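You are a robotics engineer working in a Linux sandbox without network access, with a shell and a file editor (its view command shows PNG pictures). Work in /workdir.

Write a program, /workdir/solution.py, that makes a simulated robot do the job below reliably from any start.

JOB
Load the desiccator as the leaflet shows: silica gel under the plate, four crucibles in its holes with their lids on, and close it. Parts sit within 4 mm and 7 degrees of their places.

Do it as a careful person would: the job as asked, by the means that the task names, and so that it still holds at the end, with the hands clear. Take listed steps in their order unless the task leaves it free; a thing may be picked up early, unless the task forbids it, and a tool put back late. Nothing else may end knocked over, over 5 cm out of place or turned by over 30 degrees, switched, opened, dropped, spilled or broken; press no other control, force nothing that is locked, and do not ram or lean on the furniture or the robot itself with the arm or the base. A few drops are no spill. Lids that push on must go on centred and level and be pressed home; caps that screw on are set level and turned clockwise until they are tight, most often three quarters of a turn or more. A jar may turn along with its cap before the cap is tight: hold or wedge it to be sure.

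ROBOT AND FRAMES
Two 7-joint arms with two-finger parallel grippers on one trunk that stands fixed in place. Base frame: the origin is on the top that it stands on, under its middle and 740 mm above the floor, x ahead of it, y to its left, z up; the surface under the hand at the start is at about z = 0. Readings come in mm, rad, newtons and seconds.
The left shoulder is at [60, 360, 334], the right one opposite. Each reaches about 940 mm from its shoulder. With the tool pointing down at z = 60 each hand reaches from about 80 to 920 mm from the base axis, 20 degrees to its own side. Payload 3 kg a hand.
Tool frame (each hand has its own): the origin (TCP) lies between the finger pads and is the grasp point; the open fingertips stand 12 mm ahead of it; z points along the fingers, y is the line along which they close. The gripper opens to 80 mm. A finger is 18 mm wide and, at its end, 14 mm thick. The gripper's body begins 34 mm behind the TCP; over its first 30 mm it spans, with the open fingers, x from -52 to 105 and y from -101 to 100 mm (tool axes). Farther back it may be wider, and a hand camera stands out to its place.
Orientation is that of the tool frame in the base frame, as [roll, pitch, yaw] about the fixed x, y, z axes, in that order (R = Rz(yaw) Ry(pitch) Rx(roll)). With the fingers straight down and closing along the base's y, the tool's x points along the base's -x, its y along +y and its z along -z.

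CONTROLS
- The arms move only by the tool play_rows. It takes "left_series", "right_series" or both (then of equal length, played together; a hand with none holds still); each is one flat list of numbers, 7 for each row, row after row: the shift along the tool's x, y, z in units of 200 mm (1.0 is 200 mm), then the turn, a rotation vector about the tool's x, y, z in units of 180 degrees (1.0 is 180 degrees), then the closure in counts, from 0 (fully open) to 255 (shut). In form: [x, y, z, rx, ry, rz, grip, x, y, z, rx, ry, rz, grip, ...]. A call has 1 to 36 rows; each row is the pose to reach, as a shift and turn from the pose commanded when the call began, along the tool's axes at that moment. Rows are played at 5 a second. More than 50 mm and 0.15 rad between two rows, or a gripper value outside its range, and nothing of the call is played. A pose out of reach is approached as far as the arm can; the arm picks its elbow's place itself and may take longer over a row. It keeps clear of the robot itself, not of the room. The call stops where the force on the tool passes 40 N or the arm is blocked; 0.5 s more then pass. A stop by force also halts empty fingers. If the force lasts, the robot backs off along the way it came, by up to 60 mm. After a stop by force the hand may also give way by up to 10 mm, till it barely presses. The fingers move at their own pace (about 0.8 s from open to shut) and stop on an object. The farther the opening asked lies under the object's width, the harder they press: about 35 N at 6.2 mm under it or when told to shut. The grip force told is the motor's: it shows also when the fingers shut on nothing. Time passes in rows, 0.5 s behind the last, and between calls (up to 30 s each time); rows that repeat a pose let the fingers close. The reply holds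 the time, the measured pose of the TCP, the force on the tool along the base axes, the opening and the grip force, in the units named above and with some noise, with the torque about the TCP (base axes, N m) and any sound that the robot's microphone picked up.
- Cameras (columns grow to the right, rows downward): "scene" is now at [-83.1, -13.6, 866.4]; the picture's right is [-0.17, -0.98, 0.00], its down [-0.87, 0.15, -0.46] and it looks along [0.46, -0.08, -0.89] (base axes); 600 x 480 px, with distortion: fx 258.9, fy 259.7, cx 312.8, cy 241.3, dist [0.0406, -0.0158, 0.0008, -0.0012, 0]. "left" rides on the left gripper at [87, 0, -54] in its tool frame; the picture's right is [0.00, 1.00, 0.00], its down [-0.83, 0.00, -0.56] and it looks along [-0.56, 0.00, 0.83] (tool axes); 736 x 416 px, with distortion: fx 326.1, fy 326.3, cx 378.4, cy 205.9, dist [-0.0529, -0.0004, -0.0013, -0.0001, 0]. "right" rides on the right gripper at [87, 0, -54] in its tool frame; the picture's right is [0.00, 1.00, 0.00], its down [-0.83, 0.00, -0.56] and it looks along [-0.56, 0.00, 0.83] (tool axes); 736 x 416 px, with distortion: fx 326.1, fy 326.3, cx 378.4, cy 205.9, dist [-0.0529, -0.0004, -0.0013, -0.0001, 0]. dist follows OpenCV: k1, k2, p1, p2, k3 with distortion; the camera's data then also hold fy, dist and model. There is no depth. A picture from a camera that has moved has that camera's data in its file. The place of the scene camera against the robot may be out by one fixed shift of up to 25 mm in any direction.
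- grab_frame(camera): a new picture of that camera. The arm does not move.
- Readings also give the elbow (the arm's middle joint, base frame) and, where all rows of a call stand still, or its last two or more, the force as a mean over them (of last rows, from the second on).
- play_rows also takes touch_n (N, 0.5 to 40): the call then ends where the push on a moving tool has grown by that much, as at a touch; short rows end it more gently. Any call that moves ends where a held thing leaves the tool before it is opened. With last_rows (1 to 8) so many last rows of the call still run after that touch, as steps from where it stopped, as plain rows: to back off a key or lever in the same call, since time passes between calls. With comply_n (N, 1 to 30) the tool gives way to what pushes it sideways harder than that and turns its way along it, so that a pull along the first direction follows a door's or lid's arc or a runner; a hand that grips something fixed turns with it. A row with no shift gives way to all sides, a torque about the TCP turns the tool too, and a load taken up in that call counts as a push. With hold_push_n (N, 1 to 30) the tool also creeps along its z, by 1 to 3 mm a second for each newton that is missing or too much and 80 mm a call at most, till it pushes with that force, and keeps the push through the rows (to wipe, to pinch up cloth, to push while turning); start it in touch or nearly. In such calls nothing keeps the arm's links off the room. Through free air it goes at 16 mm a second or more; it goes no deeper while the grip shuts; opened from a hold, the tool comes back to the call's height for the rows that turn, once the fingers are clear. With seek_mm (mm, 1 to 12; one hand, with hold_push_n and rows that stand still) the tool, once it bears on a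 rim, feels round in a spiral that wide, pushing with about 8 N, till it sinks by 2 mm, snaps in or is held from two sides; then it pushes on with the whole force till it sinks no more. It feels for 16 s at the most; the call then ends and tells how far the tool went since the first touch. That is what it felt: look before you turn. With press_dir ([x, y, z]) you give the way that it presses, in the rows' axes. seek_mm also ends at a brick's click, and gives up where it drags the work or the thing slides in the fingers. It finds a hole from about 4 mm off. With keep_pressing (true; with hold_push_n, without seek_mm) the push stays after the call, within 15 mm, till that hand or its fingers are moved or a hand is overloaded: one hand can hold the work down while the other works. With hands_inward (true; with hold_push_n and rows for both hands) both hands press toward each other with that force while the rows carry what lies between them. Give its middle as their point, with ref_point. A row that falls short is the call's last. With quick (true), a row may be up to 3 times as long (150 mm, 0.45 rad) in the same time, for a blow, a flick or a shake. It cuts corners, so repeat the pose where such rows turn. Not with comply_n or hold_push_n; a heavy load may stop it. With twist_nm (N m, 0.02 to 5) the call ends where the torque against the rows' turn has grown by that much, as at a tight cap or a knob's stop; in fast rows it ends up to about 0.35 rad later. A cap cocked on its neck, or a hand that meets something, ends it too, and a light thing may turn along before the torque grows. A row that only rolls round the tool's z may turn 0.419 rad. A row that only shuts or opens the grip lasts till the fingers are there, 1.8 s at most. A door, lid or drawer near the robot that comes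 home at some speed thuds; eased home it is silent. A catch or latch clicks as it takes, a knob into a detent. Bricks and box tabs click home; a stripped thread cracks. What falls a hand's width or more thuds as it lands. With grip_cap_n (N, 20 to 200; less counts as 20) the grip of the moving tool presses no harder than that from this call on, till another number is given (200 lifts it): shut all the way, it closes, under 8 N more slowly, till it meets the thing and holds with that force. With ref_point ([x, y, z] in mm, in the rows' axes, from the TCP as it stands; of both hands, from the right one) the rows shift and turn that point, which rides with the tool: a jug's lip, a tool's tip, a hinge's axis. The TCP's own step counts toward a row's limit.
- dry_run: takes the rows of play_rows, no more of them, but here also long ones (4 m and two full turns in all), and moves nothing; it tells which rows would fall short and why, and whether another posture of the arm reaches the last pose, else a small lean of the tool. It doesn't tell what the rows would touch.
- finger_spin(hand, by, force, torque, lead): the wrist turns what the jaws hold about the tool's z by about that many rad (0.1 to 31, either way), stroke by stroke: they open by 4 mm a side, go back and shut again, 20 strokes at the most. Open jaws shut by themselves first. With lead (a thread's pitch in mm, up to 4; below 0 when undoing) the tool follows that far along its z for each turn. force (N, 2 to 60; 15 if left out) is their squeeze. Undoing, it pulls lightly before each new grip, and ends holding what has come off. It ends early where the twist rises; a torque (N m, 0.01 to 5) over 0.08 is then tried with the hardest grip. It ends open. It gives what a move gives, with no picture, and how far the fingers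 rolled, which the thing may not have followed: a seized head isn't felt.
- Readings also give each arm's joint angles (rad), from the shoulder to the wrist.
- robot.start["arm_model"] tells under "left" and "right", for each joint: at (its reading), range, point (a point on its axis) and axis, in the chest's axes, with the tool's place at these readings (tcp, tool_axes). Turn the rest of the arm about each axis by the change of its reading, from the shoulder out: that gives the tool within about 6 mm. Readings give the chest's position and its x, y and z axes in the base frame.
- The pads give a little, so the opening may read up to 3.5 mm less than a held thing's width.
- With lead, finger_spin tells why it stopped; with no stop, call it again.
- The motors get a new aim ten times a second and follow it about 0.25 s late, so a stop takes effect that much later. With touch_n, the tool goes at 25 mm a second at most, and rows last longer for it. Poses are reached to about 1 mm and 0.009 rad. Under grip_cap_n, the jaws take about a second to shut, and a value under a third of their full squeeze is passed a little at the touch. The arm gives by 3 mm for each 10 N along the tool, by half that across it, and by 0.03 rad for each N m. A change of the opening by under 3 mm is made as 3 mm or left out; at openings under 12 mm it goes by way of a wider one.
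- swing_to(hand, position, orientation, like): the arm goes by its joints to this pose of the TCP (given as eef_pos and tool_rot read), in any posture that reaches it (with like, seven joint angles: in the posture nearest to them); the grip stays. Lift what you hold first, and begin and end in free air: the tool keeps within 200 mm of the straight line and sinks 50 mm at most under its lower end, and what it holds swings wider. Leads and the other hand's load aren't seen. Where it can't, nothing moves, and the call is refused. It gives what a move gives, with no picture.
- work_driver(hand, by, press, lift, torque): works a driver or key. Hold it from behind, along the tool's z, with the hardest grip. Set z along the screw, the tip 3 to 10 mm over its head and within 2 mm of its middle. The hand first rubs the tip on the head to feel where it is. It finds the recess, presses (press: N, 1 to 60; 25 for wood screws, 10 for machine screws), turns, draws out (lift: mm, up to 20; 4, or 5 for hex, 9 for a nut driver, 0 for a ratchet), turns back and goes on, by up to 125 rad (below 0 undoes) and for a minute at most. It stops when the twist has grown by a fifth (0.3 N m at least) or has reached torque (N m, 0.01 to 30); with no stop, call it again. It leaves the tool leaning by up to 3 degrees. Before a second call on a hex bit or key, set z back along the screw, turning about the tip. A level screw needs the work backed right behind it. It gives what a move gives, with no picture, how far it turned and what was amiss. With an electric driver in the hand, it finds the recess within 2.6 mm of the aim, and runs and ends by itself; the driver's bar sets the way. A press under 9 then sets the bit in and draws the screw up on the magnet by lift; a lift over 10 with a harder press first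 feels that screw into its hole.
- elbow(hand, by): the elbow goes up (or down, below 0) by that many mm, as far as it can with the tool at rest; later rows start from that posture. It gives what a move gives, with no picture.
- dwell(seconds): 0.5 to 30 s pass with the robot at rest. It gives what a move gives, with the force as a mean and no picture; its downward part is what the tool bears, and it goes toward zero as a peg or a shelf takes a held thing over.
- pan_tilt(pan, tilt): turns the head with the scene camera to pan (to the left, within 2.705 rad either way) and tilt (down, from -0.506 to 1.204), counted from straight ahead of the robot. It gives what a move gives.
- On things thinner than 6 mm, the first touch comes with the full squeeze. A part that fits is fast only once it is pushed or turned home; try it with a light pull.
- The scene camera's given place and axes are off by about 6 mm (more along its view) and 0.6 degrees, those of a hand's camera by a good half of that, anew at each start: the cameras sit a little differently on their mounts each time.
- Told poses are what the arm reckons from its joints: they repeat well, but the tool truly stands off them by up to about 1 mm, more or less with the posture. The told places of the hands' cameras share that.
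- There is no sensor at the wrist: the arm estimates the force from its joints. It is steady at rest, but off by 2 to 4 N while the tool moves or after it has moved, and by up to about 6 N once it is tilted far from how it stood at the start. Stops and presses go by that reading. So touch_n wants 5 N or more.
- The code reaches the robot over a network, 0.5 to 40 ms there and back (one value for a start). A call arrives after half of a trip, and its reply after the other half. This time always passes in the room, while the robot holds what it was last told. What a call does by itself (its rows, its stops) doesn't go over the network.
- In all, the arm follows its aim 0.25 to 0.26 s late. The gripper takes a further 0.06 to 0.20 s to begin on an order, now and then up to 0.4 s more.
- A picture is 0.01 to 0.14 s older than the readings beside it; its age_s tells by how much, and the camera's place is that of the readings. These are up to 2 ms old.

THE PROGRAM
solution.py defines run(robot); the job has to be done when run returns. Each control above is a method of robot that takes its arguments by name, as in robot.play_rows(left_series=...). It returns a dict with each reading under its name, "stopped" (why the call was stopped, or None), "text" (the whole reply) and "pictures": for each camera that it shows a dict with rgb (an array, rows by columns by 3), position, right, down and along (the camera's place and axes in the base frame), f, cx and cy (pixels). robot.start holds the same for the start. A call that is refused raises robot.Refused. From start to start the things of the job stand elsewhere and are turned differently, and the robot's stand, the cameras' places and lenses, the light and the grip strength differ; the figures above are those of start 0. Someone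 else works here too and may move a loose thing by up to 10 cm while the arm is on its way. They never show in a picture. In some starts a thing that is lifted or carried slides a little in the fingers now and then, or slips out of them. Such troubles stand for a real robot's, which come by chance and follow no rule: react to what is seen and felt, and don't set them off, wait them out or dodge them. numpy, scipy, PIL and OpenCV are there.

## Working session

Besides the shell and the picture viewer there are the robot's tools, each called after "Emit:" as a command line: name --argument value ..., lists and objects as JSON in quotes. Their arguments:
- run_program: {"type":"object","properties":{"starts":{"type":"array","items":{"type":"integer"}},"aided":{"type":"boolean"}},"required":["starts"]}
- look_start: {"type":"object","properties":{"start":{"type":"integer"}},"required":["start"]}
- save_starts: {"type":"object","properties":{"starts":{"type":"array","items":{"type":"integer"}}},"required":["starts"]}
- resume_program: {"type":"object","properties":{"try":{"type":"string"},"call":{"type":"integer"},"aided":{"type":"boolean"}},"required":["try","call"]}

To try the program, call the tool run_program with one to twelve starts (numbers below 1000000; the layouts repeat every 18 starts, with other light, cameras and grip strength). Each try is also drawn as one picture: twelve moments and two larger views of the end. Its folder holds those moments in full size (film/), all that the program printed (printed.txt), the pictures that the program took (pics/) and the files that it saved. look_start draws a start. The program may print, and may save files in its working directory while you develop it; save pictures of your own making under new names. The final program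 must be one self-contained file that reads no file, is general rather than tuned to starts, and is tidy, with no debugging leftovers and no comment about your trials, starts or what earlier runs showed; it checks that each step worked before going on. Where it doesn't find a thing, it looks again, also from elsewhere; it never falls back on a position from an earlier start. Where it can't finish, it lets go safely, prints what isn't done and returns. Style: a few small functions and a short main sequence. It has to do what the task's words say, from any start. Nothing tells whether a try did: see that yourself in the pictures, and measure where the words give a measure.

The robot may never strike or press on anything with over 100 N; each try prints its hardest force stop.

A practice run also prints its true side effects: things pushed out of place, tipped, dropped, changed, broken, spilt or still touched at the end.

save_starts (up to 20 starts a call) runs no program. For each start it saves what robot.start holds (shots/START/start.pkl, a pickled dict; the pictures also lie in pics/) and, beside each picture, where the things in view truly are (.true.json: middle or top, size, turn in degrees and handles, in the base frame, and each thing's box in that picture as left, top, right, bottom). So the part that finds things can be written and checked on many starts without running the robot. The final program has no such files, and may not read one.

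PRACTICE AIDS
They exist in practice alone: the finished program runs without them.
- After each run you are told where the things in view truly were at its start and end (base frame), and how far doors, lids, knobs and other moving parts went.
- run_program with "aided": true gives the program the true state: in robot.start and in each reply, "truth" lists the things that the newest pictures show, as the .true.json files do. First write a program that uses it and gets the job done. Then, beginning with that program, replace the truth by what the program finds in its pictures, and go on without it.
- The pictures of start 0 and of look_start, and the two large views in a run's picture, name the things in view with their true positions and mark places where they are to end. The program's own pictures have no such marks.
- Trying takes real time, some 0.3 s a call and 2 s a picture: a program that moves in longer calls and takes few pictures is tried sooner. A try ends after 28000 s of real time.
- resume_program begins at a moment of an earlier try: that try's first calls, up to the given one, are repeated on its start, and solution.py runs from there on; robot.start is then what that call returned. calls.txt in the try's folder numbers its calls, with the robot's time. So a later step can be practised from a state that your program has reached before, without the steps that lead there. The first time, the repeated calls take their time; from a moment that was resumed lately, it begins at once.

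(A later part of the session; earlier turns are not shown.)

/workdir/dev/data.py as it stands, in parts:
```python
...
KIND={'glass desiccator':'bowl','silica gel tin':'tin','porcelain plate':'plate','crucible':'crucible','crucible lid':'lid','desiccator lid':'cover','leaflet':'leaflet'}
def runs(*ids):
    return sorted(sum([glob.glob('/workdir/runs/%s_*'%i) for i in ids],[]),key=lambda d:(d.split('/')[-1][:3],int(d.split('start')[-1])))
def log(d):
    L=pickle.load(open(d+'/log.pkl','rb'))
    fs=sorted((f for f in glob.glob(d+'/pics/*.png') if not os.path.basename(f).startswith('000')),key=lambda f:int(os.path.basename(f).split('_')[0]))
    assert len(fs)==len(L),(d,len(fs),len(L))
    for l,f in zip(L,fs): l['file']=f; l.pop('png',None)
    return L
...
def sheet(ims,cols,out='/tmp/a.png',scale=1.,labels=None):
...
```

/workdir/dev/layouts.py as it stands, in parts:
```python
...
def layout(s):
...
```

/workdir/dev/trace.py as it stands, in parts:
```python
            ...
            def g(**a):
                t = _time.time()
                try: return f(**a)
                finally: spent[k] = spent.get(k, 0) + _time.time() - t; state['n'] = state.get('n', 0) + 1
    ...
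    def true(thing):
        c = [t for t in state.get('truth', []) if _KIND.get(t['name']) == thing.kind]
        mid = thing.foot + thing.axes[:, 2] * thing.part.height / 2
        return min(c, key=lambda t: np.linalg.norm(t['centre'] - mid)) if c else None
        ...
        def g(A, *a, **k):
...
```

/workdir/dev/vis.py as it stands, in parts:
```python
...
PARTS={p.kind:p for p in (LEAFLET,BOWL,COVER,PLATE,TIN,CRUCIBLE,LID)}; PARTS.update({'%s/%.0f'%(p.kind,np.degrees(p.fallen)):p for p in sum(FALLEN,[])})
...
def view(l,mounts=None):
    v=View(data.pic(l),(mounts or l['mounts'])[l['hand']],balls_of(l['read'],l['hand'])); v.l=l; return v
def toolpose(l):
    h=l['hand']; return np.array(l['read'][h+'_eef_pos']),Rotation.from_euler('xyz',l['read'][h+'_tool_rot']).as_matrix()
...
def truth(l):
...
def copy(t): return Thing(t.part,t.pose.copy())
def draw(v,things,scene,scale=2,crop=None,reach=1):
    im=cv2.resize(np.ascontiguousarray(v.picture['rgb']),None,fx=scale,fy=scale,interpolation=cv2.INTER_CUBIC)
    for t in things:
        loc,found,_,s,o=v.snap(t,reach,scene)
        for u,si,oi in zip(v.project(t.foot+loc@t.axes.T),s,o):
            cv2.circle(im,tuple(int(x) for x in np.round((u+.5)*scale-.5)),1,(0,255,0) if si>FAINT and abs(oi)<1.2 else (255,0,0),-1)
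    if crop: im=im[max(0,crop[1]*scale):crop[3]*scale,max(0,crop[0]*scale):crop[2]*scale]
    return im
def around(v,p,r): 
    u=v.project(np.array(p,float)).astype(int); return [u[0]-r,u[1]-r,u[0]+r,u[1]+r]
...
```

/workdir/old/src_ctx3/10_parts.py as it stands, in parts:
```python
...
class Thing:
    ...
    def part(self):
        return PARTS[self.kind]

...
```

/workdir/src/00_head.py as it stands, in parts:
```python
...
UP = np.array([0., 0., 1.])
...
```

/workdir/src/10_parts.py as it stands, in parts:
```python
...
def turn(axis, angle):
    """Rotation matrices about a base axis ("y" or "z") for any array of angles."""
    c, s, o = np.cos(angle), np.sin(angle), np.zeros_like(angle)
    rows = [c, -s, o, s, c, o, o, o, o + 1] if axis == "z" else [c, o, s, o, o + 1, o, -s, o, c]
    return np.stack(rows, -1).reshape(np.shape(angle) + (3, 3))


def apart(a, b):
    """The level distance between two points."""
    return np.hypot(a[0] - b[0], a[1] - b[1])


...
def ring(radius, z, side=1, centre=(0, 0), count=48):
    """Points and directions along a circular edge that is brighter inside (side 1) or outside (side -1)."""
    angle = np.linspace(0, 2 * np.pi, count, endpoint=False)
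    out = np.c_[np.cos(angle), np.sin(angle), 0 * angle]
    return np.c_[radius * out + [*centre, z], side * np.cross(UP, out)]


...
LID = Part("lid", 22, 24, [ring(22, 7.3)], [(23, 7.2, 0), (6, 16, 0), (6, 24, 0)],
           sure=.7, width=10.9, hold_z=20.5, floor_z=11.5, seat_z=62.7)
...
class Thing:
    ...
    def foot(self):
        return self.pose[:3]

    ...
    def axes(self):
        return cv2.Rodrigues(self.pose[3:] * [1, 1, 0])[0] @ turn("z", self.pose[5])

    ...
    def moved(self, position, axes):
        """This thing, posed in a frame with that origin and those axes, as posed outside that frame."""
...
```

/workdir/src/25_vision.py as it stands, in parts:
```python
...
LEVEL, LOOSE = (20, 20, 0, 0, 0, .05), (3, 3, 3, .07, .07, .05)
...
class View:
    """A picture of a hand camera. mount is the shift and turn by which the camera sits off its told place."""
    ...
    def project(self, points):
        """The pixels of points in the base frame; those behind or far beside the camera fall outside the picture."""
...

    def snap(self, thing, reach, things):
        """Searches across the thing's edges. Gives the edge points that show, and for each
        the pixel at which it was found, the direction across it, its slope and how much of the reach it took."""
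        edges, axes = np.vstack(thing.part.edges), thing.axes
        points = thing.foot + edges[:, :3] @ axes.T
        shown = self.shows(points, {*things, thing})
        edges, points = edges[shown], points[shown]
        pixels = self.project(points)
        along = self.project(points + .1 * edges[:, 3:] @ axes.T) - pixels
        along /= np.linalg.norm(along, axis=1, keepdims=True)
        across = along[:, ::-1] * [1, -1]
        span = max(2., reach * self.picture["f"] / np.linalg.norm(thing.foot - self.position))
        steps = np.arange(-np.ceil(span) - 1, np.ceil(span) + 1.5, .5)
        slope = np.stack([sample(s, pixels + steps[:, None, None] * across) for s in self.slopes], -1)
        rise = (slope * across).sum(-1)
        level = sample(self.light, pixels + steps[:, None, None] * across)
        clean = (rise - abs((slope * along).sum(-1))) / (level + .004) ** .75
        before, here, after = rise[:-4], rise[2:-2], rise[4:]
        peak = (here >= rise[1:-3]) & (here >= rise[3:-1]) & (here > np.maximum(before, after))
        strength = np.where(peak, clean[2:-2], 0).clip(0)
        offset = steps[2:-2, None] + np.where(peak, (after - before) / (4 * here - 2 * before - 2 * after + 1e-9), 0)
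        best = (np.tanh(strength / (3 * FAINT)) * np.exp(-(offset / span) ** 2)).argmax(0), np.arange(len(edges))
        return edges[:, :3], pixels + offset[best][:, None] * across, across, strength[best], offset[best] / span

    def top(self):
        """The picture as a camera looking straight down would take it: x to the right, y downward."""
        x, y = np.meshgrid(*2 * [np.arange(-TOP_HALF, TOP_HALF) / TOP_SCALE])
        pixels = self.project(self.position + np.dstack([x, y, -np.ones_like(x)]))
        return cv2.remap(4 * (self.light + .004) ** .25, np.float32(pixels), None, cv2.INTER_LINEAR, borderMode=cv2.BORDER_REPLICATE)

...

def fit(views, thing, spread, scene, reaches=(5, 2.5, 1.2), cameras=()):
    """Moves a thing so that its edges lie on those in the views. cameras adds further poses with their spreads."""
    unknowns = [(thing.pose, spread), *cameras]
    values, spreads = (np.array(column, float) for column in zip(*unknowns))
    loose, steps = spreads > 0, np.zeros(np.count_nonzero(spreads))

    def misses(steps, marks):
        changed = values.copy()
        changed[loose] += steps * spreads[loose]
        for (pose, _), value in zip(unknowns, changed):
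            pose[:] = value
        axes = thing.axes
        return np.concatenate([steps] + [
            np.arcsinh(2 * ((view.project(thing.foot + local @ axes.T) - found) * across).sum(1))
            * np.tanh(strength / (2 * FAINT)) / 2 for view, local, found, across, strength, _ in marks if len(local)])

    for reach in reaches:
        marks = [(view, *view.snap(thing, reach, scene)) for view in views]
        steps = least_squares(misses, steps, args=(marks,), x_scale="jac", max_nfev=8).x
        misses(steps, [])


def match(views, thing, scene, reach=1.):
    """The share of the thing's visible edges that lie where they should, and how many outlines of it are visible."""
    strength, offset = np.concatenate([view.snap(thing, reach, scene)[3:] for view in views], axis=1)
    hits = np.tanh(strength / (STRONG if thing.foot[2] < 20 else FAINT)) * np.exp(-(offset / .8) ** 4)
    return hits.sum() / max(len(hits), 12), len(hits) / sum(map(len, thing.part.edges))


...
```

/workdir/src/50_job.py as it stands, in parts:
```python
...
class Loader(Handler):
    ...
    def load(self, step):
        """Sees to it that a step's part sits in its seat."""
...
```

View /workdir/runs/021_start8/film.png

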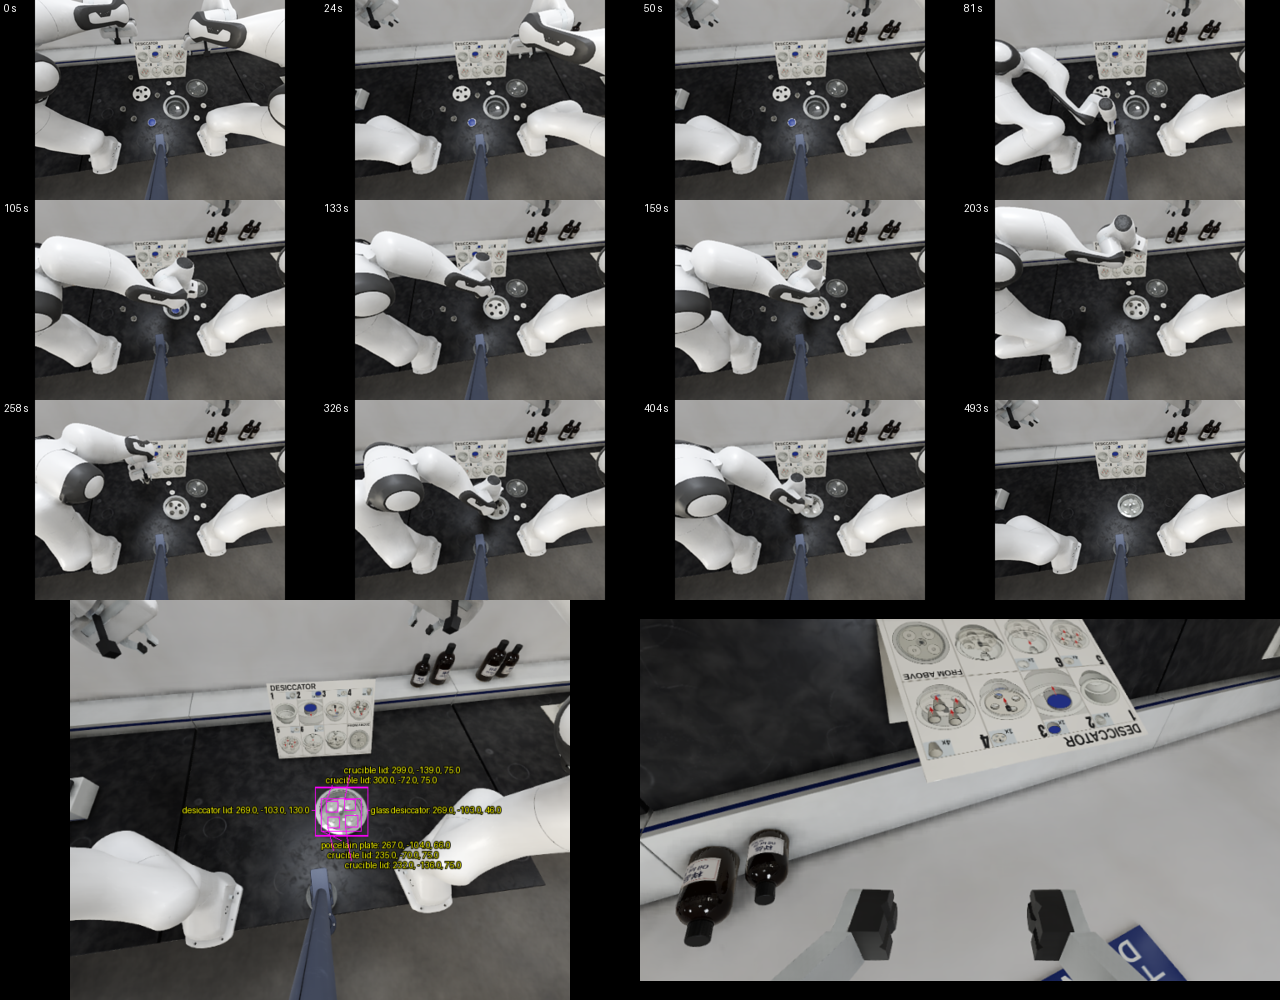

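```bash
cd /workdir && cat dev/layouts.py; python - <<'E'
import sys; sys.path.insert(0,'dev')
from layouts import layout
for s in range(18):
    L=layout(s); f=lambda y:(y+45)%90-45
    print(s,' '.join('%s %.0f (%.0f)'%(k,y,f(y)) for k,p,y in L if k in('bowl','plate','cover','leaflet')))
E
python -c "
import json;d=json.load(open('/workdir/shots/0/pics/000_scene.true.json'));print(json.dumps(d)[:1800])"; ls /workdir /workdir/shots/0/pics
```

```text
import json, numpy as np
KIND={'glass desiccator':'bowl','silica gel tin':'tin','porcelain plate':'plate','crucible':'crucible','crucible lid':'lid','desiccator lid':'cover','leaflet':'leaflet'}
def layout(s):
    out=[]
    for c in ['scene','left','right']:
        for t in json.load(open(f'/workdir/shots/{s}/pics/000_{c}.true.json'))['things']:
            if t['name'] in KIND:
                e=(KIND[t['name']],tuple(t['centre'][:2]),t['yaw'])
                if e not in out: out.append(e)
    return out
0 bowl 90 (0) plate 16 (16) cover 82 (-8) leaflet -93 (-3)
1 bowl 97 (7) plate 123 (33) cover 90 (0) leaflet -86 (4)
2 bowl -68 (22) plate -169 (11) cover 180 (0) leaflet -3 (-3)
3 bowl 91 (1) plate -167 (13) cover 90 (0) leaflet -93 (-3)
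4 bowl 90 (0) plate 110 (20) cover 100 (10) leaflet -83 (7)
5 bowl 83 (-7) plate 85 (-5) cover 90 (0) leaflet -91 (-1)
6 bowl 90 (0) plate 81 (-9) cover -178 (2) leaflet -91 (-1)
7 bowl 178 (-2) plate 89 (-1) cover 90 (0) leaflet -96 (-6)
8 bowl -88 (2) plate 178 (-2) cover 93 (3) leaflet -93 (-3)
9 bowl -178 (2) plate 85 (-5) cover 82 (-8) leaflet -89 (1)
10 bowl 96 (6) plate -1 (-1) cover 111 (21) leaflet -85 (5)
11 bowl 83 (-7) plate 95 (5) cover 90 (0) leaflet -91 (-1)
12 bowl 89 (-1) plate 90 (0) cover 177 (-3) leaflet -92 (-2)
13 bowl 94 (4) plate 106 (16) cover -89 (1) leaflet -96 (-6)
14 bowl 5 (5) plate 127 (37) cover 93 (3) leaflet -91 (-1)
15 bowl 91 (1) plate 93 (3) cover 75 (-15) leaflet -87 (3)
16 bowl 94 (4) plate 40 (40) cover 96 (6) leaflet -90 (0)
17 bowl -13 (-13) plate -92 (-2) cover -180 (0) leaflet -94 (-4)
{"time_s": 0.0, "things": [{"name": "glass desiccator", "centre": [354.0, -130.0, 46.0], "size": [186.0, 186.0, 92.0], "yaw": 90.0, "tilt": 0, "foot_top_z": [0.0, 92.0], "box": [292, 212, 345, 262]}, {"name": "silica gel tin", "centre": [500.0, -183.0, 12.0], "size": [58.0, 58.0, 23.0], "yaw": -169.0, "tilt": 0, "foot_top_z": [0.0, 23.0], "box": [318, 204, 332, 219]}, {"name": "porcelain plate", "centre": [409.0, 69.0, 24.0], "size": [148.0, 148.0, 47.0], "yaw": 16.0, "tilt": 0, "foot_top_z": [0.0, 47.0], "box": [245, 224, 284, 259]}, {"name": "crucible", "centre": [465.0, 332.0, 19.0], "size": [39.0, 39.0, 37.0], "yaw": -85.0, "tilt": 0, "foot_top_z": [0.0, 37.0], "box": [186, 229, 198, 241]}, {"name": "crucible lid", "centre": [98.0, -243.0, 12.0], "size": [44.0, 44.0, 24.0], "yaw": -106.0, "tilt": 0, "foot_top_z": [0.0, 24.0], "box": [357, 301, 371, 314]}, {"name": "crucible", "centre": [182.0, -22.0, 19.0], "size": [39.0, 39.0, 37.0], "yaw":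 146.0, "tilt": 0, "foot_top_z": [0.0, 37.0], "box": [290, 285, 301, 298]}, {"name": "crucible lid", "centre": [181.0, -153.0, 12.0], "size": [44.0, 44.0, 24.0], "yaw": 132.0, "tilt": 0, "foot_top_z": [0.0, 24.0], "box": [327, 282, 339, 294]}, {"name": "crucible", "centre": [696.0, 93.0, 19.0], "size": [39.0, 39.0, 37.0], "yaw": -38.0, "tilt": 0, "foot_top_z": [0.0, 37.0], "box": [247, 175, 257, 187]}, {"name": "crucible lid", "centre": [417.0, -547.0, 12.0], "size": [44.0, 44.0, 24.0], "yaw": 61.0, "tilt": 0, "foot_top_z": [0.0, 24.0], "box": [411, 212, 423, 222]}, {"name": "crucible", "centre": [390.0, 217.0, 19.0], "size": [39.0, 39.0, 37.0], "yaw": 111.0, "tilt": 0, "foot_top_z": [0.0, 37.0], "box": [218, 242, 228, 254]}, {"name": "desiccator lid", "centre": [401.0, -343.0, 38.0], "size": [184.0, 184.0, 75.0], "yaw": 82.0, "t
/workdir:
dev
old
pics
runs
shots
solution.py
src
start0

/workdir/shots/0/pics:
000_left.json
000_left.png
000_left.true.json
000_right.json
000_right.png
000_right.true.json
000_scene.json
000_scene.png
000_scene.true.json
```

```bash
cd /workdir && python - <<'E'
import sys; sys.path.insert(0,'dev')
from vis import *
ims=[]
for d in ('021_start5','021_start7'):
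    L=log('/workdir/runs/'+d)
    for i in (7,10):
        v=view(L[i]); b=[t for t in truth(L[i]) if t.kind=='bowl'][0]
        c=v.project(b.foot+60*UP).astype(int); im=np.pad(v.picture['rgb'],((200,200),(200,200),(0,0)))
        ims.append(im[c[1]+200-160:c[1]+200+160,c[0]+200-170:c[0]+200+170])
sheet(ims,2,'/tmp/a.png',2)
E
```

```text
(no output)
```

View /tmp/a.png

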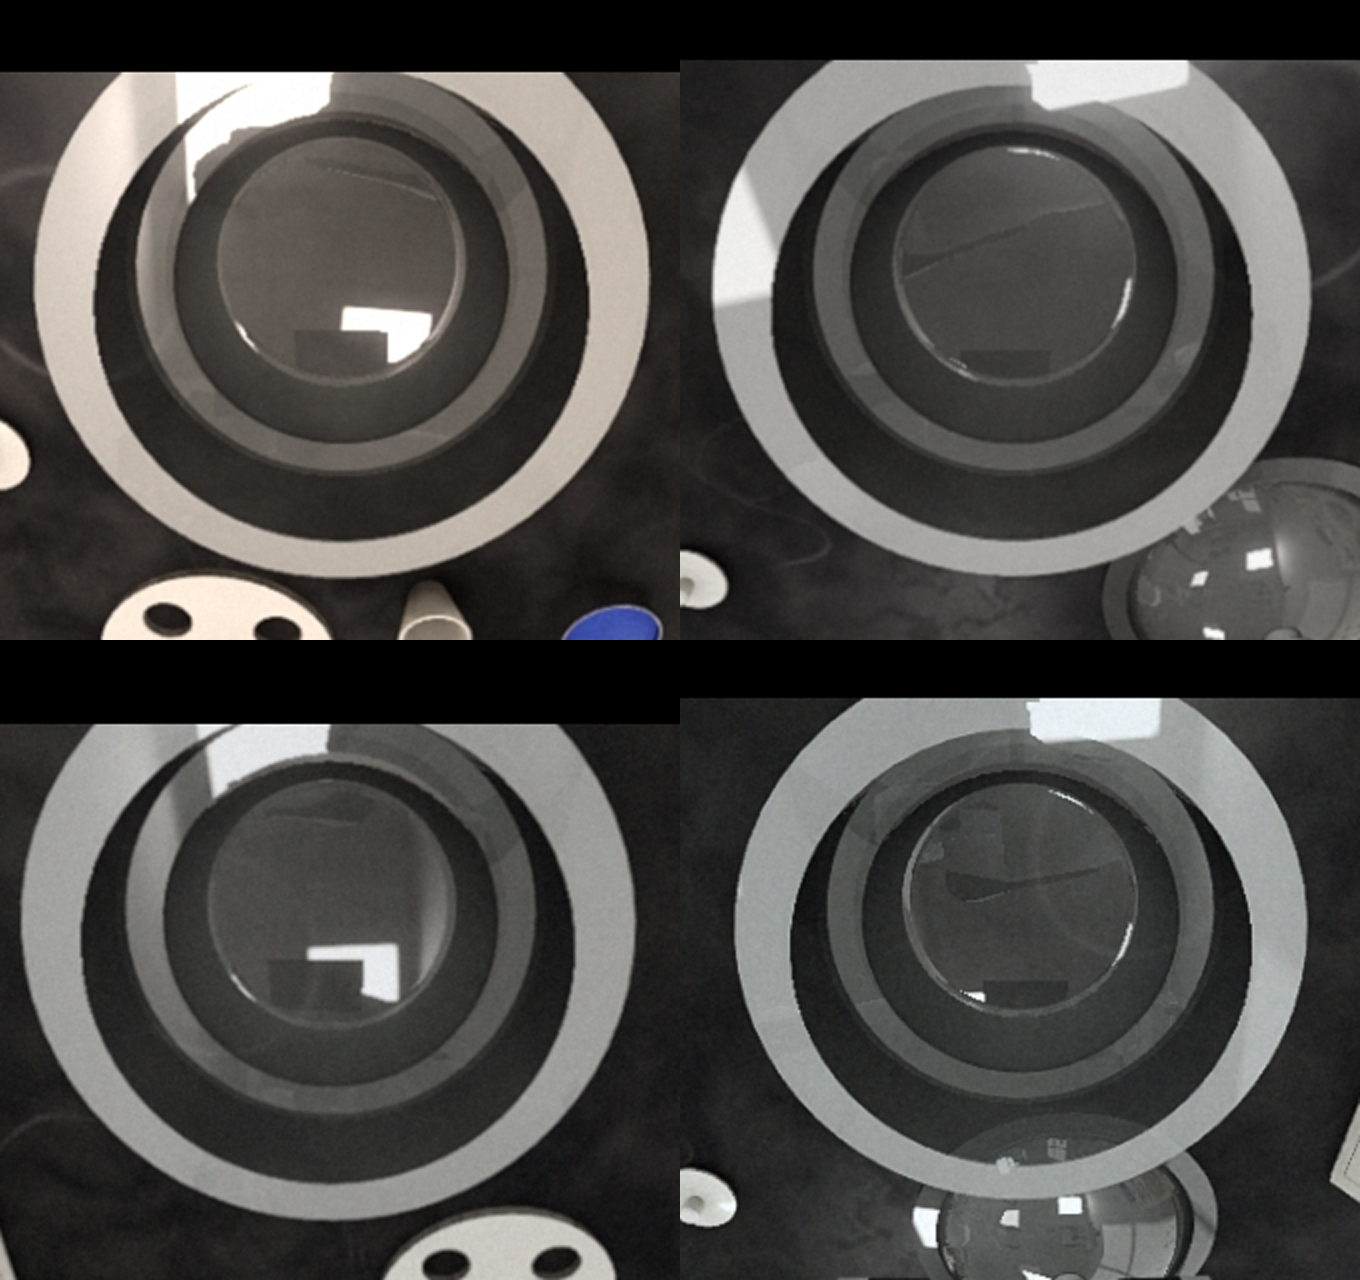

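```bash
cd /workdir && cat > dev/held2.py <<'E'
import sys; sys.path.insert(0,'/workdir/dev')
from vis import *
def cases(*ids):
    for d in runs(*ids):
        try: L=log(d)
        except Exception: continue
        for i,l in enumerate(L):
            if l['held'] and l['truth'] and '/' not in l['held'][0]:
                p,ax=toolpose(l); held=Thing(PARTS[l['held'][0]],l['held'][1].copy()); th=held.moved(p,ax)
                T=[t for t in l['truth'] if KIND.get(t['name'])==th.kind]
                if not T: continue
                mid=lambda t:t.foot+t.axes[:,2]*t.part.height/2
                t=min(T,key=lambda t:np.linalg.norm(t['centre']-mid(th)))
                if np.linalg.norm(t['centre']-mid(th))>20: continue
                yield d,i,l,th,t,ax,mid
if __name__=='__main__':
    R={}
    for d,i,l,th,t,ax,mid in cases(*sys.argv[1:]):
        v=view(l); g=copy(th); fit([v],g,LOOSE,[]); m=match([v],g,[])
        e0=(mid(th)-t['centre'])@ax; e1=(mid(g)-t['centre'])@ax
        R.setdefault(th.kind,[]).append(np.r_[e0,e1,m[0]])
        if max(abs(e0).max(),abs(e1).max())>2.4: print(d.split('/')[-1],i,th.kind,l['tag'].split('/')[-1],'nominal',e0.round(1),'felt',e1.round(1),'tilt',t['tilt'],round(np.degrees(g.tilt)),'m',np.round(m,2))
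    for k,r in R.items():
        r=np.array(r); print(k,len(r),'mean',r.mean(0),'sd',r.std(0))
E
python dev/held2.py 019 021
```

```text
019_start2 49 lid look_in nominal [-0.9 -0.8 -0.5] felt [ 2.8 -0.3 -3.7] tilt 0 5 m [0.92 0.54]
019_start3 19 plate look_in nominal [-0.7  0.2 -3. ] felt [-0.7  0.1 -0.4] tilt 0 0 m [0.87 0.76]
019_start4 49 lid look_in nominal [ 2.4 -0.7  0.1] felt [2.6 0.9 0.2] tilt 0 2 m [0.98 0.54]
021_start5 22 crucible look_in nominal [-0.2 -0.1 -0.2] felt [ 2.5 -0.6 -1.2] tilt 1 1 m [0.57 0.75]
021_start6 69 cover look_in nominal [ 0.1  0.8 -3.8] felt [-0.3  1.7  0. ] tilt 0 1 m [0.89 0.6 ]
021_start9 59 lid set_aside nominal [ 1.9 -0.3  0.4] felt [ 2.6 -0.3  0.9] tilt 0 0 m [0.92 0.54]
021_start10 23 crucible set_aside nominal [-2.3  0.6  0.4] felt [-2.5  0.9  0.6] tilt 1 0 m [0.86 0.78]
021_start10 62 lid look_in nominal [ 4.2 -0.1 -4.1] felt [ 4.3 -0.3 -4.4] tilt 2 4 m [0.48 0.56]
021_start10 63 lid look_in nominal [ 4.2 -0.8 -4.2] felt [ 3.8 -0.7 -3.2] tilt 2 3 m [0.48 0.56]
021_start10 64 lid set_aside nominal [ 2.6 -0.7 -3. ] felt [ 0.5 -0.2 -0.2] tilt 4 0 m [0.94 0.56]
021_start10 67 lid look_in nominal [ 1.5 -0.3 -0.2] felt [ 3.2 -0.3 -1.9] tilt 0 3 m [0.48 0.54]
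021_start10 71 lid set_aside nominal [-2.6  0.8  0.6] felt [-0.6  0.5  0.1] tilt 0 3 m [0.71 0.65]
tin 13 mean [-0.22  0.09 -0.64  0.54 -0.21 -0.67  0.77] sd [1.05 0.74 0.39 0.74 0.68 0.47 0.06]
plate 12 mean [-0.38 -0.16 -0.41 -0.38 -0.11 -0.05  0.86] sd [0.57 0.39 0.92 0.62 0.61 0.33 0.02]
crucible 56 mean [ 0.07 -0.09  0.11  0.11 -0.02  0.11  0.79] sd [0.84 0.56 0.45 1.01 0.8  0.6  0.09]
lid 63 mean [-0.06 -0.13 -0.34  0.68  0.01 -0.19  0.78] sd [1.25 0.61 0.97 1.16 0.73 1.05 0.21]
cover 11 mean [-0.06  0.1  -0.37 -0.01 -0.04 -0.05  0.83] sd [0.41 0.77 1.17 0.73 0.93 0.53 0.05]
```

```bash
cd /workdir && sed -n '/pick lid/,$p' runs/021_start10/out.txt | cut -c1-150; python - <<'E'
import sys; sys.path.insert(0,'dev')
from held2 import *
ims=[];lab=[]
for d,i,l,th,t,ax,mid in cases('019','021'):
    k=(d.split('/')[-1],i)
    if k in [('019_start2',49),('021_start10',61),('021_start10',62),('021_start10',64),('021_start10',67),('019_start4',49)]:
        v=view(l); g=copy(th); fit([v],g,LOOSE,[]); c=around(v,g.foot+7*UP,85)
        ims.append(draw(v,[g],[],3,c)); lab.append(str(k))
sheet(ims,3,'/tmp/a.png',1,lab)
E
```

```text
pick lid [ 128.3 -173.1    0. ] l lean 0 w10.8 t344
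   lower lid dz 0.7  held [-0.5  0.3 23.7] [2.9 0.5] (array([ 0.1, -0.3,  0.1]), 1)
   sits 6 lid [-0.  -0.5  0. ] tilt 0 true [ 0. -1.] 0 pic 51
pick lid [ 322.3 -560.8    0. ] r lean 0 w10.8 t379
   lower lid dz -0.1  held [ 2.4 -1.2 24. ] [ 2.3 -0.2] (array([0.6, 0.3, 0.2]), 0)
   sits 7 lid [ 0.1 -0.3  0. ] tilt 0 true [ 0. -1.] 0 pic 55
pick lid [ 218.1 -506.3    0. ] r lean -30 w10.8 t416
   lower lid dz 0.3  held [-13.7   1.1  22.9] [29.5  0.4] (array([-0.4,  0.5, -0.2]), 0)
pick lid [402.9  79.3   0. ] l lean 0 w10.8 t442
!! miss lower lid dz 3.2 touch held [ 3.4 -1.4 20.6] [2.1 3.8] (array([ 3.3, -0.2, -3.4]), 0)
!! miss lower lid dz 3.9 touch held [ 3.5 -1.6 20.2] [2.2 4. ] (array([ 3.6,  0.2, -4.5]), 2)
!! miss lower lid dz 2.7 touch held [ 3.  -1.3 21.4] [1.9 3. ] (array([ 2.8, -0.1, -3.1]), 2)
   lower lid dz 0.7  held [ 0.9 -0.3 24.2] [1.9 0.3] (array([-0.2,  0.5, -0.2]), 4)
pick lid [400.3  80.5   0. ] l lean 0 w10.8 t496
   lower lid dz 1.7  held [ 1.7 -0.7 22. ] [1.9 1.7] (array([ 2.7, -0.1, -1.9]), 0)
   sits 8 lid [0.5 1.5 0. ] tilt 0 true [1. 1.] 1 pic 68
pick lid [ 202.8 -302.8    0. ] l lean 15 w10.8 t526
   lower lid dz -0.6 touch held [ 7.8 -0.1 24.2] [-11.9   0.4] (array([-0.2,  1.4,  0. ]), 0)
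pick lid [399.6  80.6   0. ] l lean -0 w10.8 t554
   lower lid dz 0.1  held [ 0.1  0.2 23.4] [3.5 0.5] (array([ 0.6,  0.6, -0.3]), 0)
   sits 9 lid [-0.7  0.5  0. ] tilt 0 true [0. 0.] 0 pic 75
pick cover [ 381.2 -362.4    0. ] l lean -0 w33.4 t586
   lower cover dz 1.0  held [ 0.3  0.7 68.9] [ 0.2 -0.2] (array([ 0.1,  0.3, -0.3]), 0)
   sits 10 cover [-0.4 -0.1  0. ] tilt 0 true [0. 0.] 0 pic 82
END placed 11 t601 real 567 cpu 37 {'play_rows': 285, 'swing_to': 170, 'dry_run': 4, 'pic': 62} pics 83
```

View /tmp/a.png

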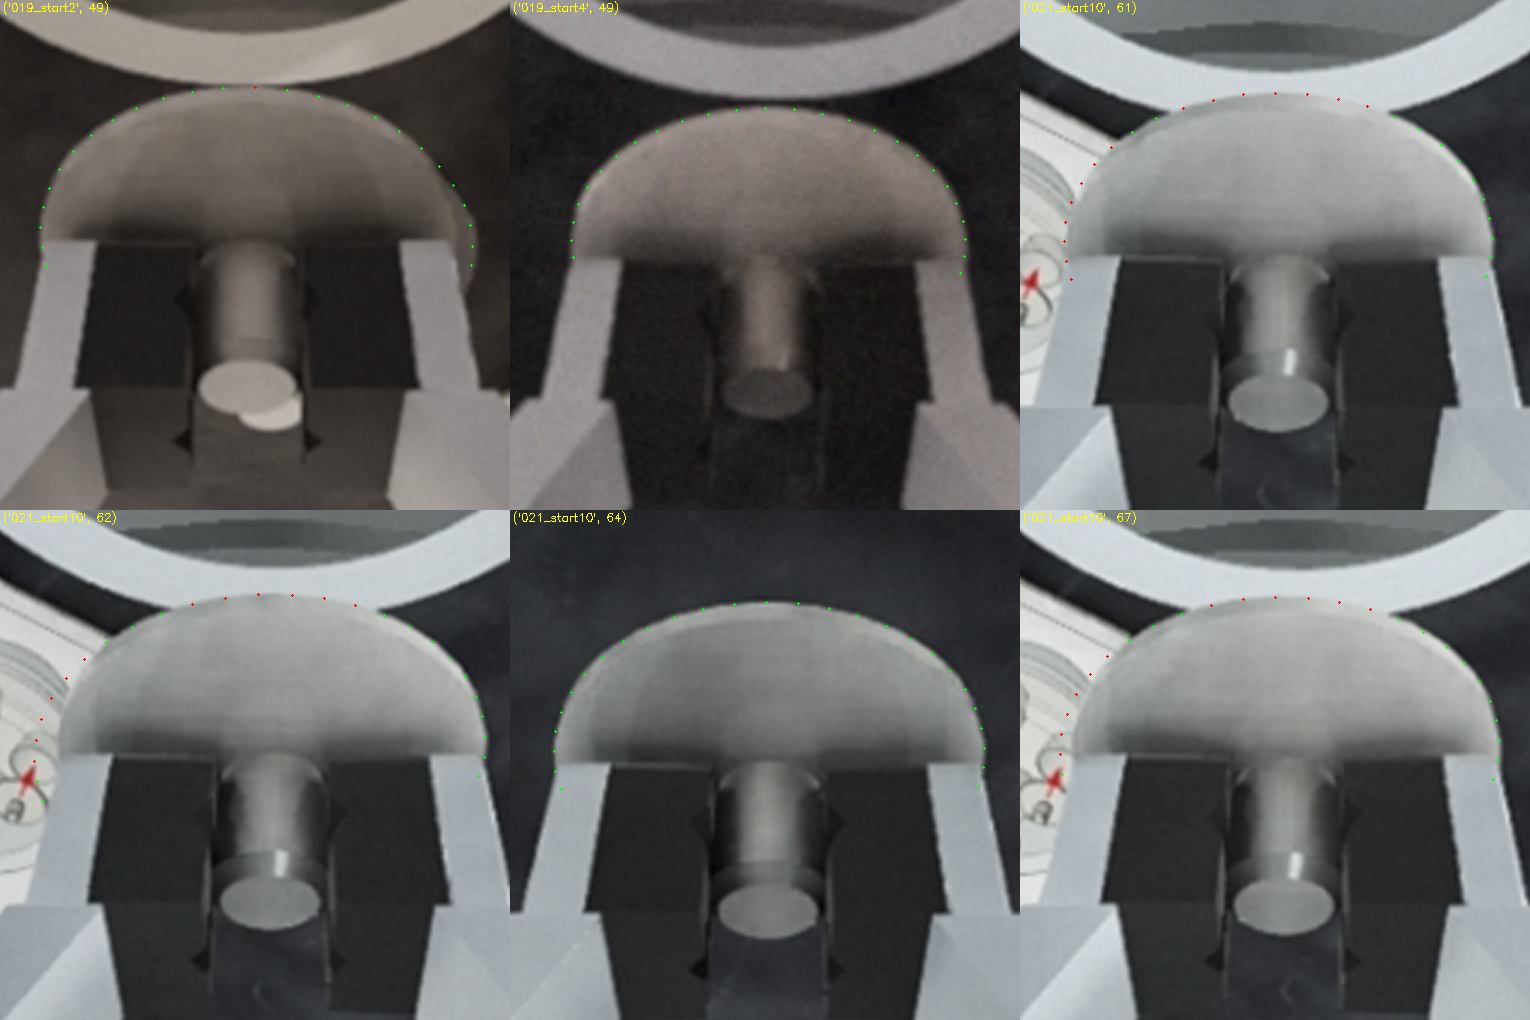

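```bash
cd /workdir && ls runs | cut -c1-3 | uniq -c | tr '\n' ' '; python - <<'E'
import sys; sys.path.insert(0,'dev')
from held2 import *
n=0
for r in ['%03d'%i for i in range(3,22)]:
  try:
    prev=None
    for d,i,l,th,t,ax,mid in cases(r):
        first=not(prev and prev==(d,i-1)); prev=(d,i)
        if not first: continue
        n+=1
        e0=(mid(th)-t['centre'])@ax
        if abs(e0).max()>2.2 or t['tilt']>3: print(d.split('/')[-1],i,th.kind,l['tag'].split('/')[-1],'nominal',e0.round(1),'base',(mid(th)-t['centre']).round(1),'tilt',t['tilt'],'lean',np.degrees(np.arcsin(ax[2,0])).round())
  except Exception as e: print(r,'skip',repr(e)[:80])
print(n)
E
```

```text
      1 002       1 003       1 004       1 005       1 006       1 007       1 008       1 009       1 010       2 011       6 012       1 013      12 014       8 015       6 016       2 017       2 018       6 019       3 020       6 021 011 skip KeyError('held')
012 skip KeyError('held')
014 skip KeyError('held')
015 skip KeyError('held')
016 skip KeyError('held')
019_start4 49 lid look_in nominal [ 2.4 -0.7  0.1] base [-0.4 -2.5 -0.1] tilt 0 lean -0.0
021_start6 69 cover look_in nominal [ 0.1  0.8 -3.8] base [-0.1 -0.7  3.8] tilt 0 lean 0.0
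021_start8 61 lid set_aside nominal [-1.5 -0.7 -2.4] base [0.2 0.8 2.8] tilt 0 lean -27.0
021_start10 71 lid set_aside nominal [-2.6  0.8  0.6] base [ 2.  -1.9  0.1] tilt 0 lean -15.0
185
```

```bash
cd /workdir && python - <<'E'
import re
p='src/25_vision.py'; s=open(p).read()
old=s[s.index('def fit('):s.index('        for (pose, _), value in zip(unknowns, changed):')]
new='''def fit(views, thing, spread, scene, reaches=(5, 2.5, 1.2), cameras=(), heading=0.):
    """Moves a thing so that its edges lie on those in the views. Its spread is counted along and across the heading.
    cameras adds further poses with their spreads."""
    unknowns = [(thing.pose, spread), *cameras]
    values, spreads = (np.concatenate(column) for column in zip(*unknowns))
    freedom = np.diag(spreads)[:, spreads > 0].astype(float)
    freedom[:6] = np.kron(np.eye(2), turn("z", heading)) @ freedom[:6]
    steps = np.zeros(freedom.shape[1])

    def misses(steps, marks):
        changed = (values + freedom @ steps).reshape(-1, 6)
'''
s=s.replace(old,new); open(p,'w').write(s)
E
cat > /tmp/t.py <<'E'
import sys; sys.path.insert(0,'/workdir/dev')
from held2 import *
C=[];prev=None
for d,i,l,th,t,ax,mid in cases('017','018','019','021'):
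    if prev==(d,i-1) and l['tag'].endswith(('look_in','set_aside')) and C[-1][3].kind==th.kind and apart(C[-1][3].foot,th.foot)<5: prev=(d,i); continue
    prev=(d,i); C.append((d,i,view(l),th,t,ax,mid))
for sp in (LOOSE,(1.2,.7,3,.02,.07,.05),(.8,.6,3,.02,.05,.05),(.6,.5,2,.02,.04,.05)):
  for slide in (0,4):
    R={}
    for d,i,v,th,t,ax,mid in C:
        g=copy(th); g.foot[2]+=slide; fit([v],g,sp,[],heading=np.arctan2(ax[1,1],ax[0,1])-np.pi/2); 
        if match([v],g,[])[0]<=.4: g=copy(th); g.foot[2]+=slide
        e=(g.foot+g.axes[:,2]*g.part.height/2-t['centre'])@ax
        R.setdefault(th.kind,[]).append(np.r_[e,np.degrees(g.tilt)])
    print(sp,slide,' '.join('%s rms%s max%s'%(k,np.sqrt((np.array(r)**2).mean(0)).round(1),abs(np.array(r)).max(0).round(1)) for k,r in R.items()))
E
python /tmp/t.py
```

```text
(3, 3, 3, 0.07, 0.07, 0.05) 0 tin rms[0.8 0.7 0.7 0.6] max[1.7 1.4 1.3 1.3] crucible rms[0.9 1.  0.6 1.4] max[2.5 2.3 1.5 3.4] plate rms[0.7 0.8 0.3 0.3] max[1.8 1.5 0.6 0.5] lid rms[1.1 0.7 0.8 2.4] max[3.2 2.1 3.8 5.4] cover rms[0.7 0.9 0.5 0.4] max[1.8 1.7 1.3 0.7]
(3, 3, 3, 0.07, 0.07, 0.05) 4 tin rms[0.8 0.7 0.9 1.3] max[1.8 1.3 2.1 5.1] crucible rms[1.1 1.  1.8 1.9] max[4.9 2.5 5.4 7.7] plate rms[0.7 0.8 0.3 0.3] max[1.8 1.5 0.6 0.5] lid rms[1.6 0.7 1.4 3. ] max[4.7 2.1 6.  6.1] cover rms[0.7 0.8 2.4 0.4] max[1.8 1.3 7.8 0.7]
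(1.2, 0.7, 3, 0.02, 0.07, 0.05) 0 tin rms[0.8 0.7 0.6 0.6] max[1.8 1.3 1.2 1.2] crucible rms[0.7 0.9 0.5 1.3] max[2.5 2.1 1.6 3.3] plate rms[0.7 0.8 0.3 0.3] max[1.8 1.4 0.6 0.5] lid rms[1.  0.7 0.8 2.5] max[2.5 2.  2.9 4.2] cover rms[0.7 0.9 0.5 0.4] max[1.7 1.7 1.3 0.7]
(1.2, 0.7, 3, 0.02, 0.07, 0.05) 4 tin rms[0.7 0.7 0.7 0.6] max[1.6 1.4 1.6 1.2] crucible rms[0.9 0.9 1.8 1.6] max[3.  2.3 5.6 8.2] plate rms[0.7 0.8 0.3 0.3] max[1.8 1.4 0.6 0.5] lid rms[1.3 0.7 1.1 3. ] max[3.3 2.  6.  5. ] cover rms[0.7 0.8 2.4 0.4] max[1.7 1.3 7.8 0.7]
(0.8, 0.6, 3, 0.02, 0.05, 0.05) 0 tin rms[0.8 0.7 0.6 0.7] max[1.9 1.2 1.3 1.3] crucible rms[0.8 0.9 0.6 1.3] max[2.4 2.  1.7 3.3] plate rms[0.7 0.8 0.3 0.3] max[1.8 1.4 0.6 0.5] lid rms[1.  0.7 0.9 2. ] max[2.5 1.9 3.2 3.3] cover rms[0.7 0.9 0.5 0.4] max[1.7 1.7 1.3 0.7]
(0.8, 0.6, 3, 0.02, 0.05, 0.05) 4 tin rms[0.8 0.7 0.6 0.7] max[1.7 1.4 1.3 1.3] crucible rms[0.9 0.9 1.7 1.4] max[2.4 2.1 5.  5. ] plate rms[0.7 0.8 0.3 0.3] max[1.8 1.4 0.6 0.5] lid rms[1.2 0.7 1.2 2.4] max[3.3 1.9 6.  3.9] cover rms[0.7 0.8 2.4 0.4] max[1.7 1.3 7.8 0.7]
(0.6, 0.5, 2, 0.02, 0.04, 0.05) 0 tin rms[0.9 0.7 0.6 0.7] max[1.9 1.1 1.3 1.4] crucible rms[0.8 0.9 0.6 1.2] max[2.4 2.  1.8 3.3] plate rms[0.7 0.7 0.3 0.3] max[1.8 1.4 0.6 0.5] lid rms[0.9 0.7 0.9 1.8] max[2.4 1.8 3.  3. ] cover rms[0.7 0.9 0.5 0.4] max[1.6 1.7 1.3 0.7]
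(0.6, 0.5, 2, 0.02, 0.04, 0.05) 4 tin rms[0.8 0.7 0.7 0.7] max[1.9 1.3 1.4 1.3] crucible rms[0.8 0.9 1.8 1.2] max[2.3 2.3 5.  4.8] plate rms[0.7 0.7 0.3 0.3] max[1.8 1.4 0.6 0.5] lid rms[1.3 0.7 1.4 2.5] max[3.4 1.7 6.  3.9] cover rms[0.7 0.8 2.4 0.4] max[1.6 1.3 7.8 0.7]
```

```bash
cd /workdir && cat > /tmp/t.py <<'E'
import sys; sys.path.insert(0,'/workdir/dev')
import vis, inspect, textwrap
from held2 import *
src=open('/workdir/src/25_vision.py').read()
sn=textwrap.dedent(src[src.index('    def snap('):src.index('    def top(')])
C=[];prev=None
for d,i,l,th,t,ax,mid in cases('017','018','019','021'):
    if prev==(d,i-1) and l['tag'].endswith(('look_in','set_aside')) and C[-1][3].kind==th.kind and apart(C[-1][3].foot,th.foot)<5: prev=(d,i); continue
    prev=(d,i); C.append((d,i,view(l),th,t,ax,mid))
C=[c for c in C if c[3].kind=='lid']
for ab in (0,1):
 g_=dict(vars(vis)); exec(sn.replace('rise = (slope * across).sum(-1)','rise = abs((slope * across).sum(-1))') if ab else sn,g_); View.snap=g_['snap']
 for edges in ([ring(22,7.3)],[ring(22,7.3),ring(5.4,24,count=16)],[ring(22.2,6.6)]):
  LID.edges=edges
  sp=(.8,.6,3,.02,.05,.05)
  for slide in (0,4):
    R=[]
    for d,i,v,th,t,ax,mid in C:
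        g=copy(th); g.foot[2]+=slide; fit([v],g,sp,[],heading=np.arctan2(ax[1,1],ax[0,1])-np.pi/2); m=match([v],g,[])[0]
        if m<=.4: g=copy(th); g.foot[2]+=slide
        e=(g.foot+g.axes[:,2]*g.part.height/2-t['centre'])@ax
        R.append(np.r_[e,np.degrees(g.tilt),m])
    R=np.array(R); w=np.argsort(-abs(R[:,2]))[:3]
    print(ab,len(edges),slide,'mean',R.mean(0).round(1),'sd',R.std(0).round(1),[(C[k][0].split('/')[-1],C[k][1],R[k].round(1).tolist()) for k in w])
E
python /tmp/t.py
```

```text
0 1 0 mean [0.4 0.  0.2 1.8 0.8] sd [0.9 0.7 0.9 0.9 0.2] [('019_start1', 45, [-0.3, 0.0, 3.2, 0.2, 0.6]), ('021_start10', 64, [2.2, -0.5, -2.5, 3.0, 0.8]), ('021_start8', 61, [-1.5, -0.7, -2.4, 0.1, 0.0])]
0 1 4 mean [ 0.6  0.  -0.3  2.2  0.8] sd [1.  0.7 1.1 1.1 0.2] [('021_start8', 61, [-3.3, -0.7, -6.0, 0.1, 0.0]), ('021_start9', 48, [0.4, -0.7, -3.3, 0.4, 0.2]), ('021_start10', 64, [2.3, -0.5, -2.7, 3.0, 0.8])]
0 2 0 mean [0.4 0.  0.3 1.7 0.8] sd [0.9 0.7 0.9 0.9 0.2] [('019_start1', 45, [-0.3, 0.0, 3.2, 0.2, 0.6]), ('021_start10', 64, [2.3, -0.5, -2.6, 2.8, 0.8]), ('021_start8', 61, [-1.5, -0.7, -2.4, 0.1, 0.0])]
0 2 4 mean [ 0.5  0.  -0.3  2.   0.8] sd [1.1 0.7 1.3 1.1 0.2] [('021_start8', 61, [-3.3, -0.7, -6.0, 0.1, 0.0]), ('021_start10', 54, [-1.2, -0.5, -4.3, 0.3, 0.2]), ('021_start9', 48, [0.4, -0.7, -3.3, 0.4, 0.0])]
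0 1 0 mean [-0.2 -0.1 -0.2  0.3  0. ] sd [1.  0.6 0.7 0.4 0. ] [('021_start10', 64, [2.6, -0.7, -3.0, 3.1, 0.0]), ('021_start8', 61, [-1.5, -0.7, -2.4, 0.1, 0.0]), ('019_start4', 53, [0.0, -0.7, 1.5, 0.1, 0.0])]
0 1 4 mean [ 0.3 -0.1 -4.   0.3  0. ] sd [1.7 0.6 0.9 0.4 0. ] [('021_start10', 64, [2.7, -0.7, -7.0, 3.1, 0.0]), ('021_start8', 61, [-3.3, -0.7, -6.0, 0.1, 0.0]), ('021_start7', 47, [-0.1, -0.3, -5.0, 0.4, 0.0])]
1 1 0 mean [0.4 0.  0.1 2.  0.9] sd [0.9 0.7 0.7 0.9 0.1] [('021_start10', 64, [2.2, -0.5, -2.5, 3.0, 0.8]), ('021_start8', 61, [-1.5, -0.7, -2.4, 0.1, 0.0]), ('021_start10', 58, [-0.5, 1.9, -1.7, 1.7, 1.0])]
1 1 4 mean [ 0.6  0.  -0.4  2.1  0.9] sd [1.1 0.7 1.  1.1 0.1] [('021_start8', 61, [-3.3, -0.7, -6.0, 0.1, 0.0]), ('021_start10', 64, [2.3, -0.5, -2.7, 3.0, 0.8]), ('021_start10', 58, [-0.1, 1.9, -2.1, 2.2, 0.9])]
1 2 0 mean [0.4 0.  0.1 1.9 0.9] sd [0.9 0.7 0.7 0.8 0.1] [('021_start10', 64, [2.3, -0.5, -2.6, 2.8, 0.8]), ('021_start8', 61, [-1.5, -0.7, -2.4, 0.1, 0.0]), ('021_start10', 58, [-0.5, 1.9, -1.7, 1.7, 0.9])]
1 2 4 mean [ 0.5  0.  -0.5  1.9  0.9] sd [1.1 0.7 1.3 1.  0.2] [('021_start8', 61, [-3.3, -0.7, -6.0, 0.1, 0.0]), ('019_start1', 41, [-1.5, -0.1, -5.0, 0.8, 0.5]), ('019_start0', 47, [-0.5, 0.2, -4.3, 0.1, 0.3])]
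1 1 0 mean [-0.2 -0.1 -0.2  0.3  0. ] sd [1.  0.6 0.7 0.4 0. ] [('021_start10', 64, [2.6, -0.7, -3.0, 3.1, 0.0]), ('021_start8', 61, [-1.5, -0.7, -2.4, 0.1, 0.0]), ('019_start4', 53, [0.0, -0.7, 1.5, 0.1, 0.0])]
1 1 4 mean [ 0.3 -0.1 -4.   0.3  0. ] sd [1.7 0.6 1.  0.4 0.1] [('021_start10', 64, [2.7, -0.7, -7.0, 3.1, 0.0]), ('021_start8', 61, [-3.3, -0.7, -6.0, 0.1, 0.0]), ('021_start7', 47, [-0.1, -0.3, -5.0, 0.4, 0.0])]
```

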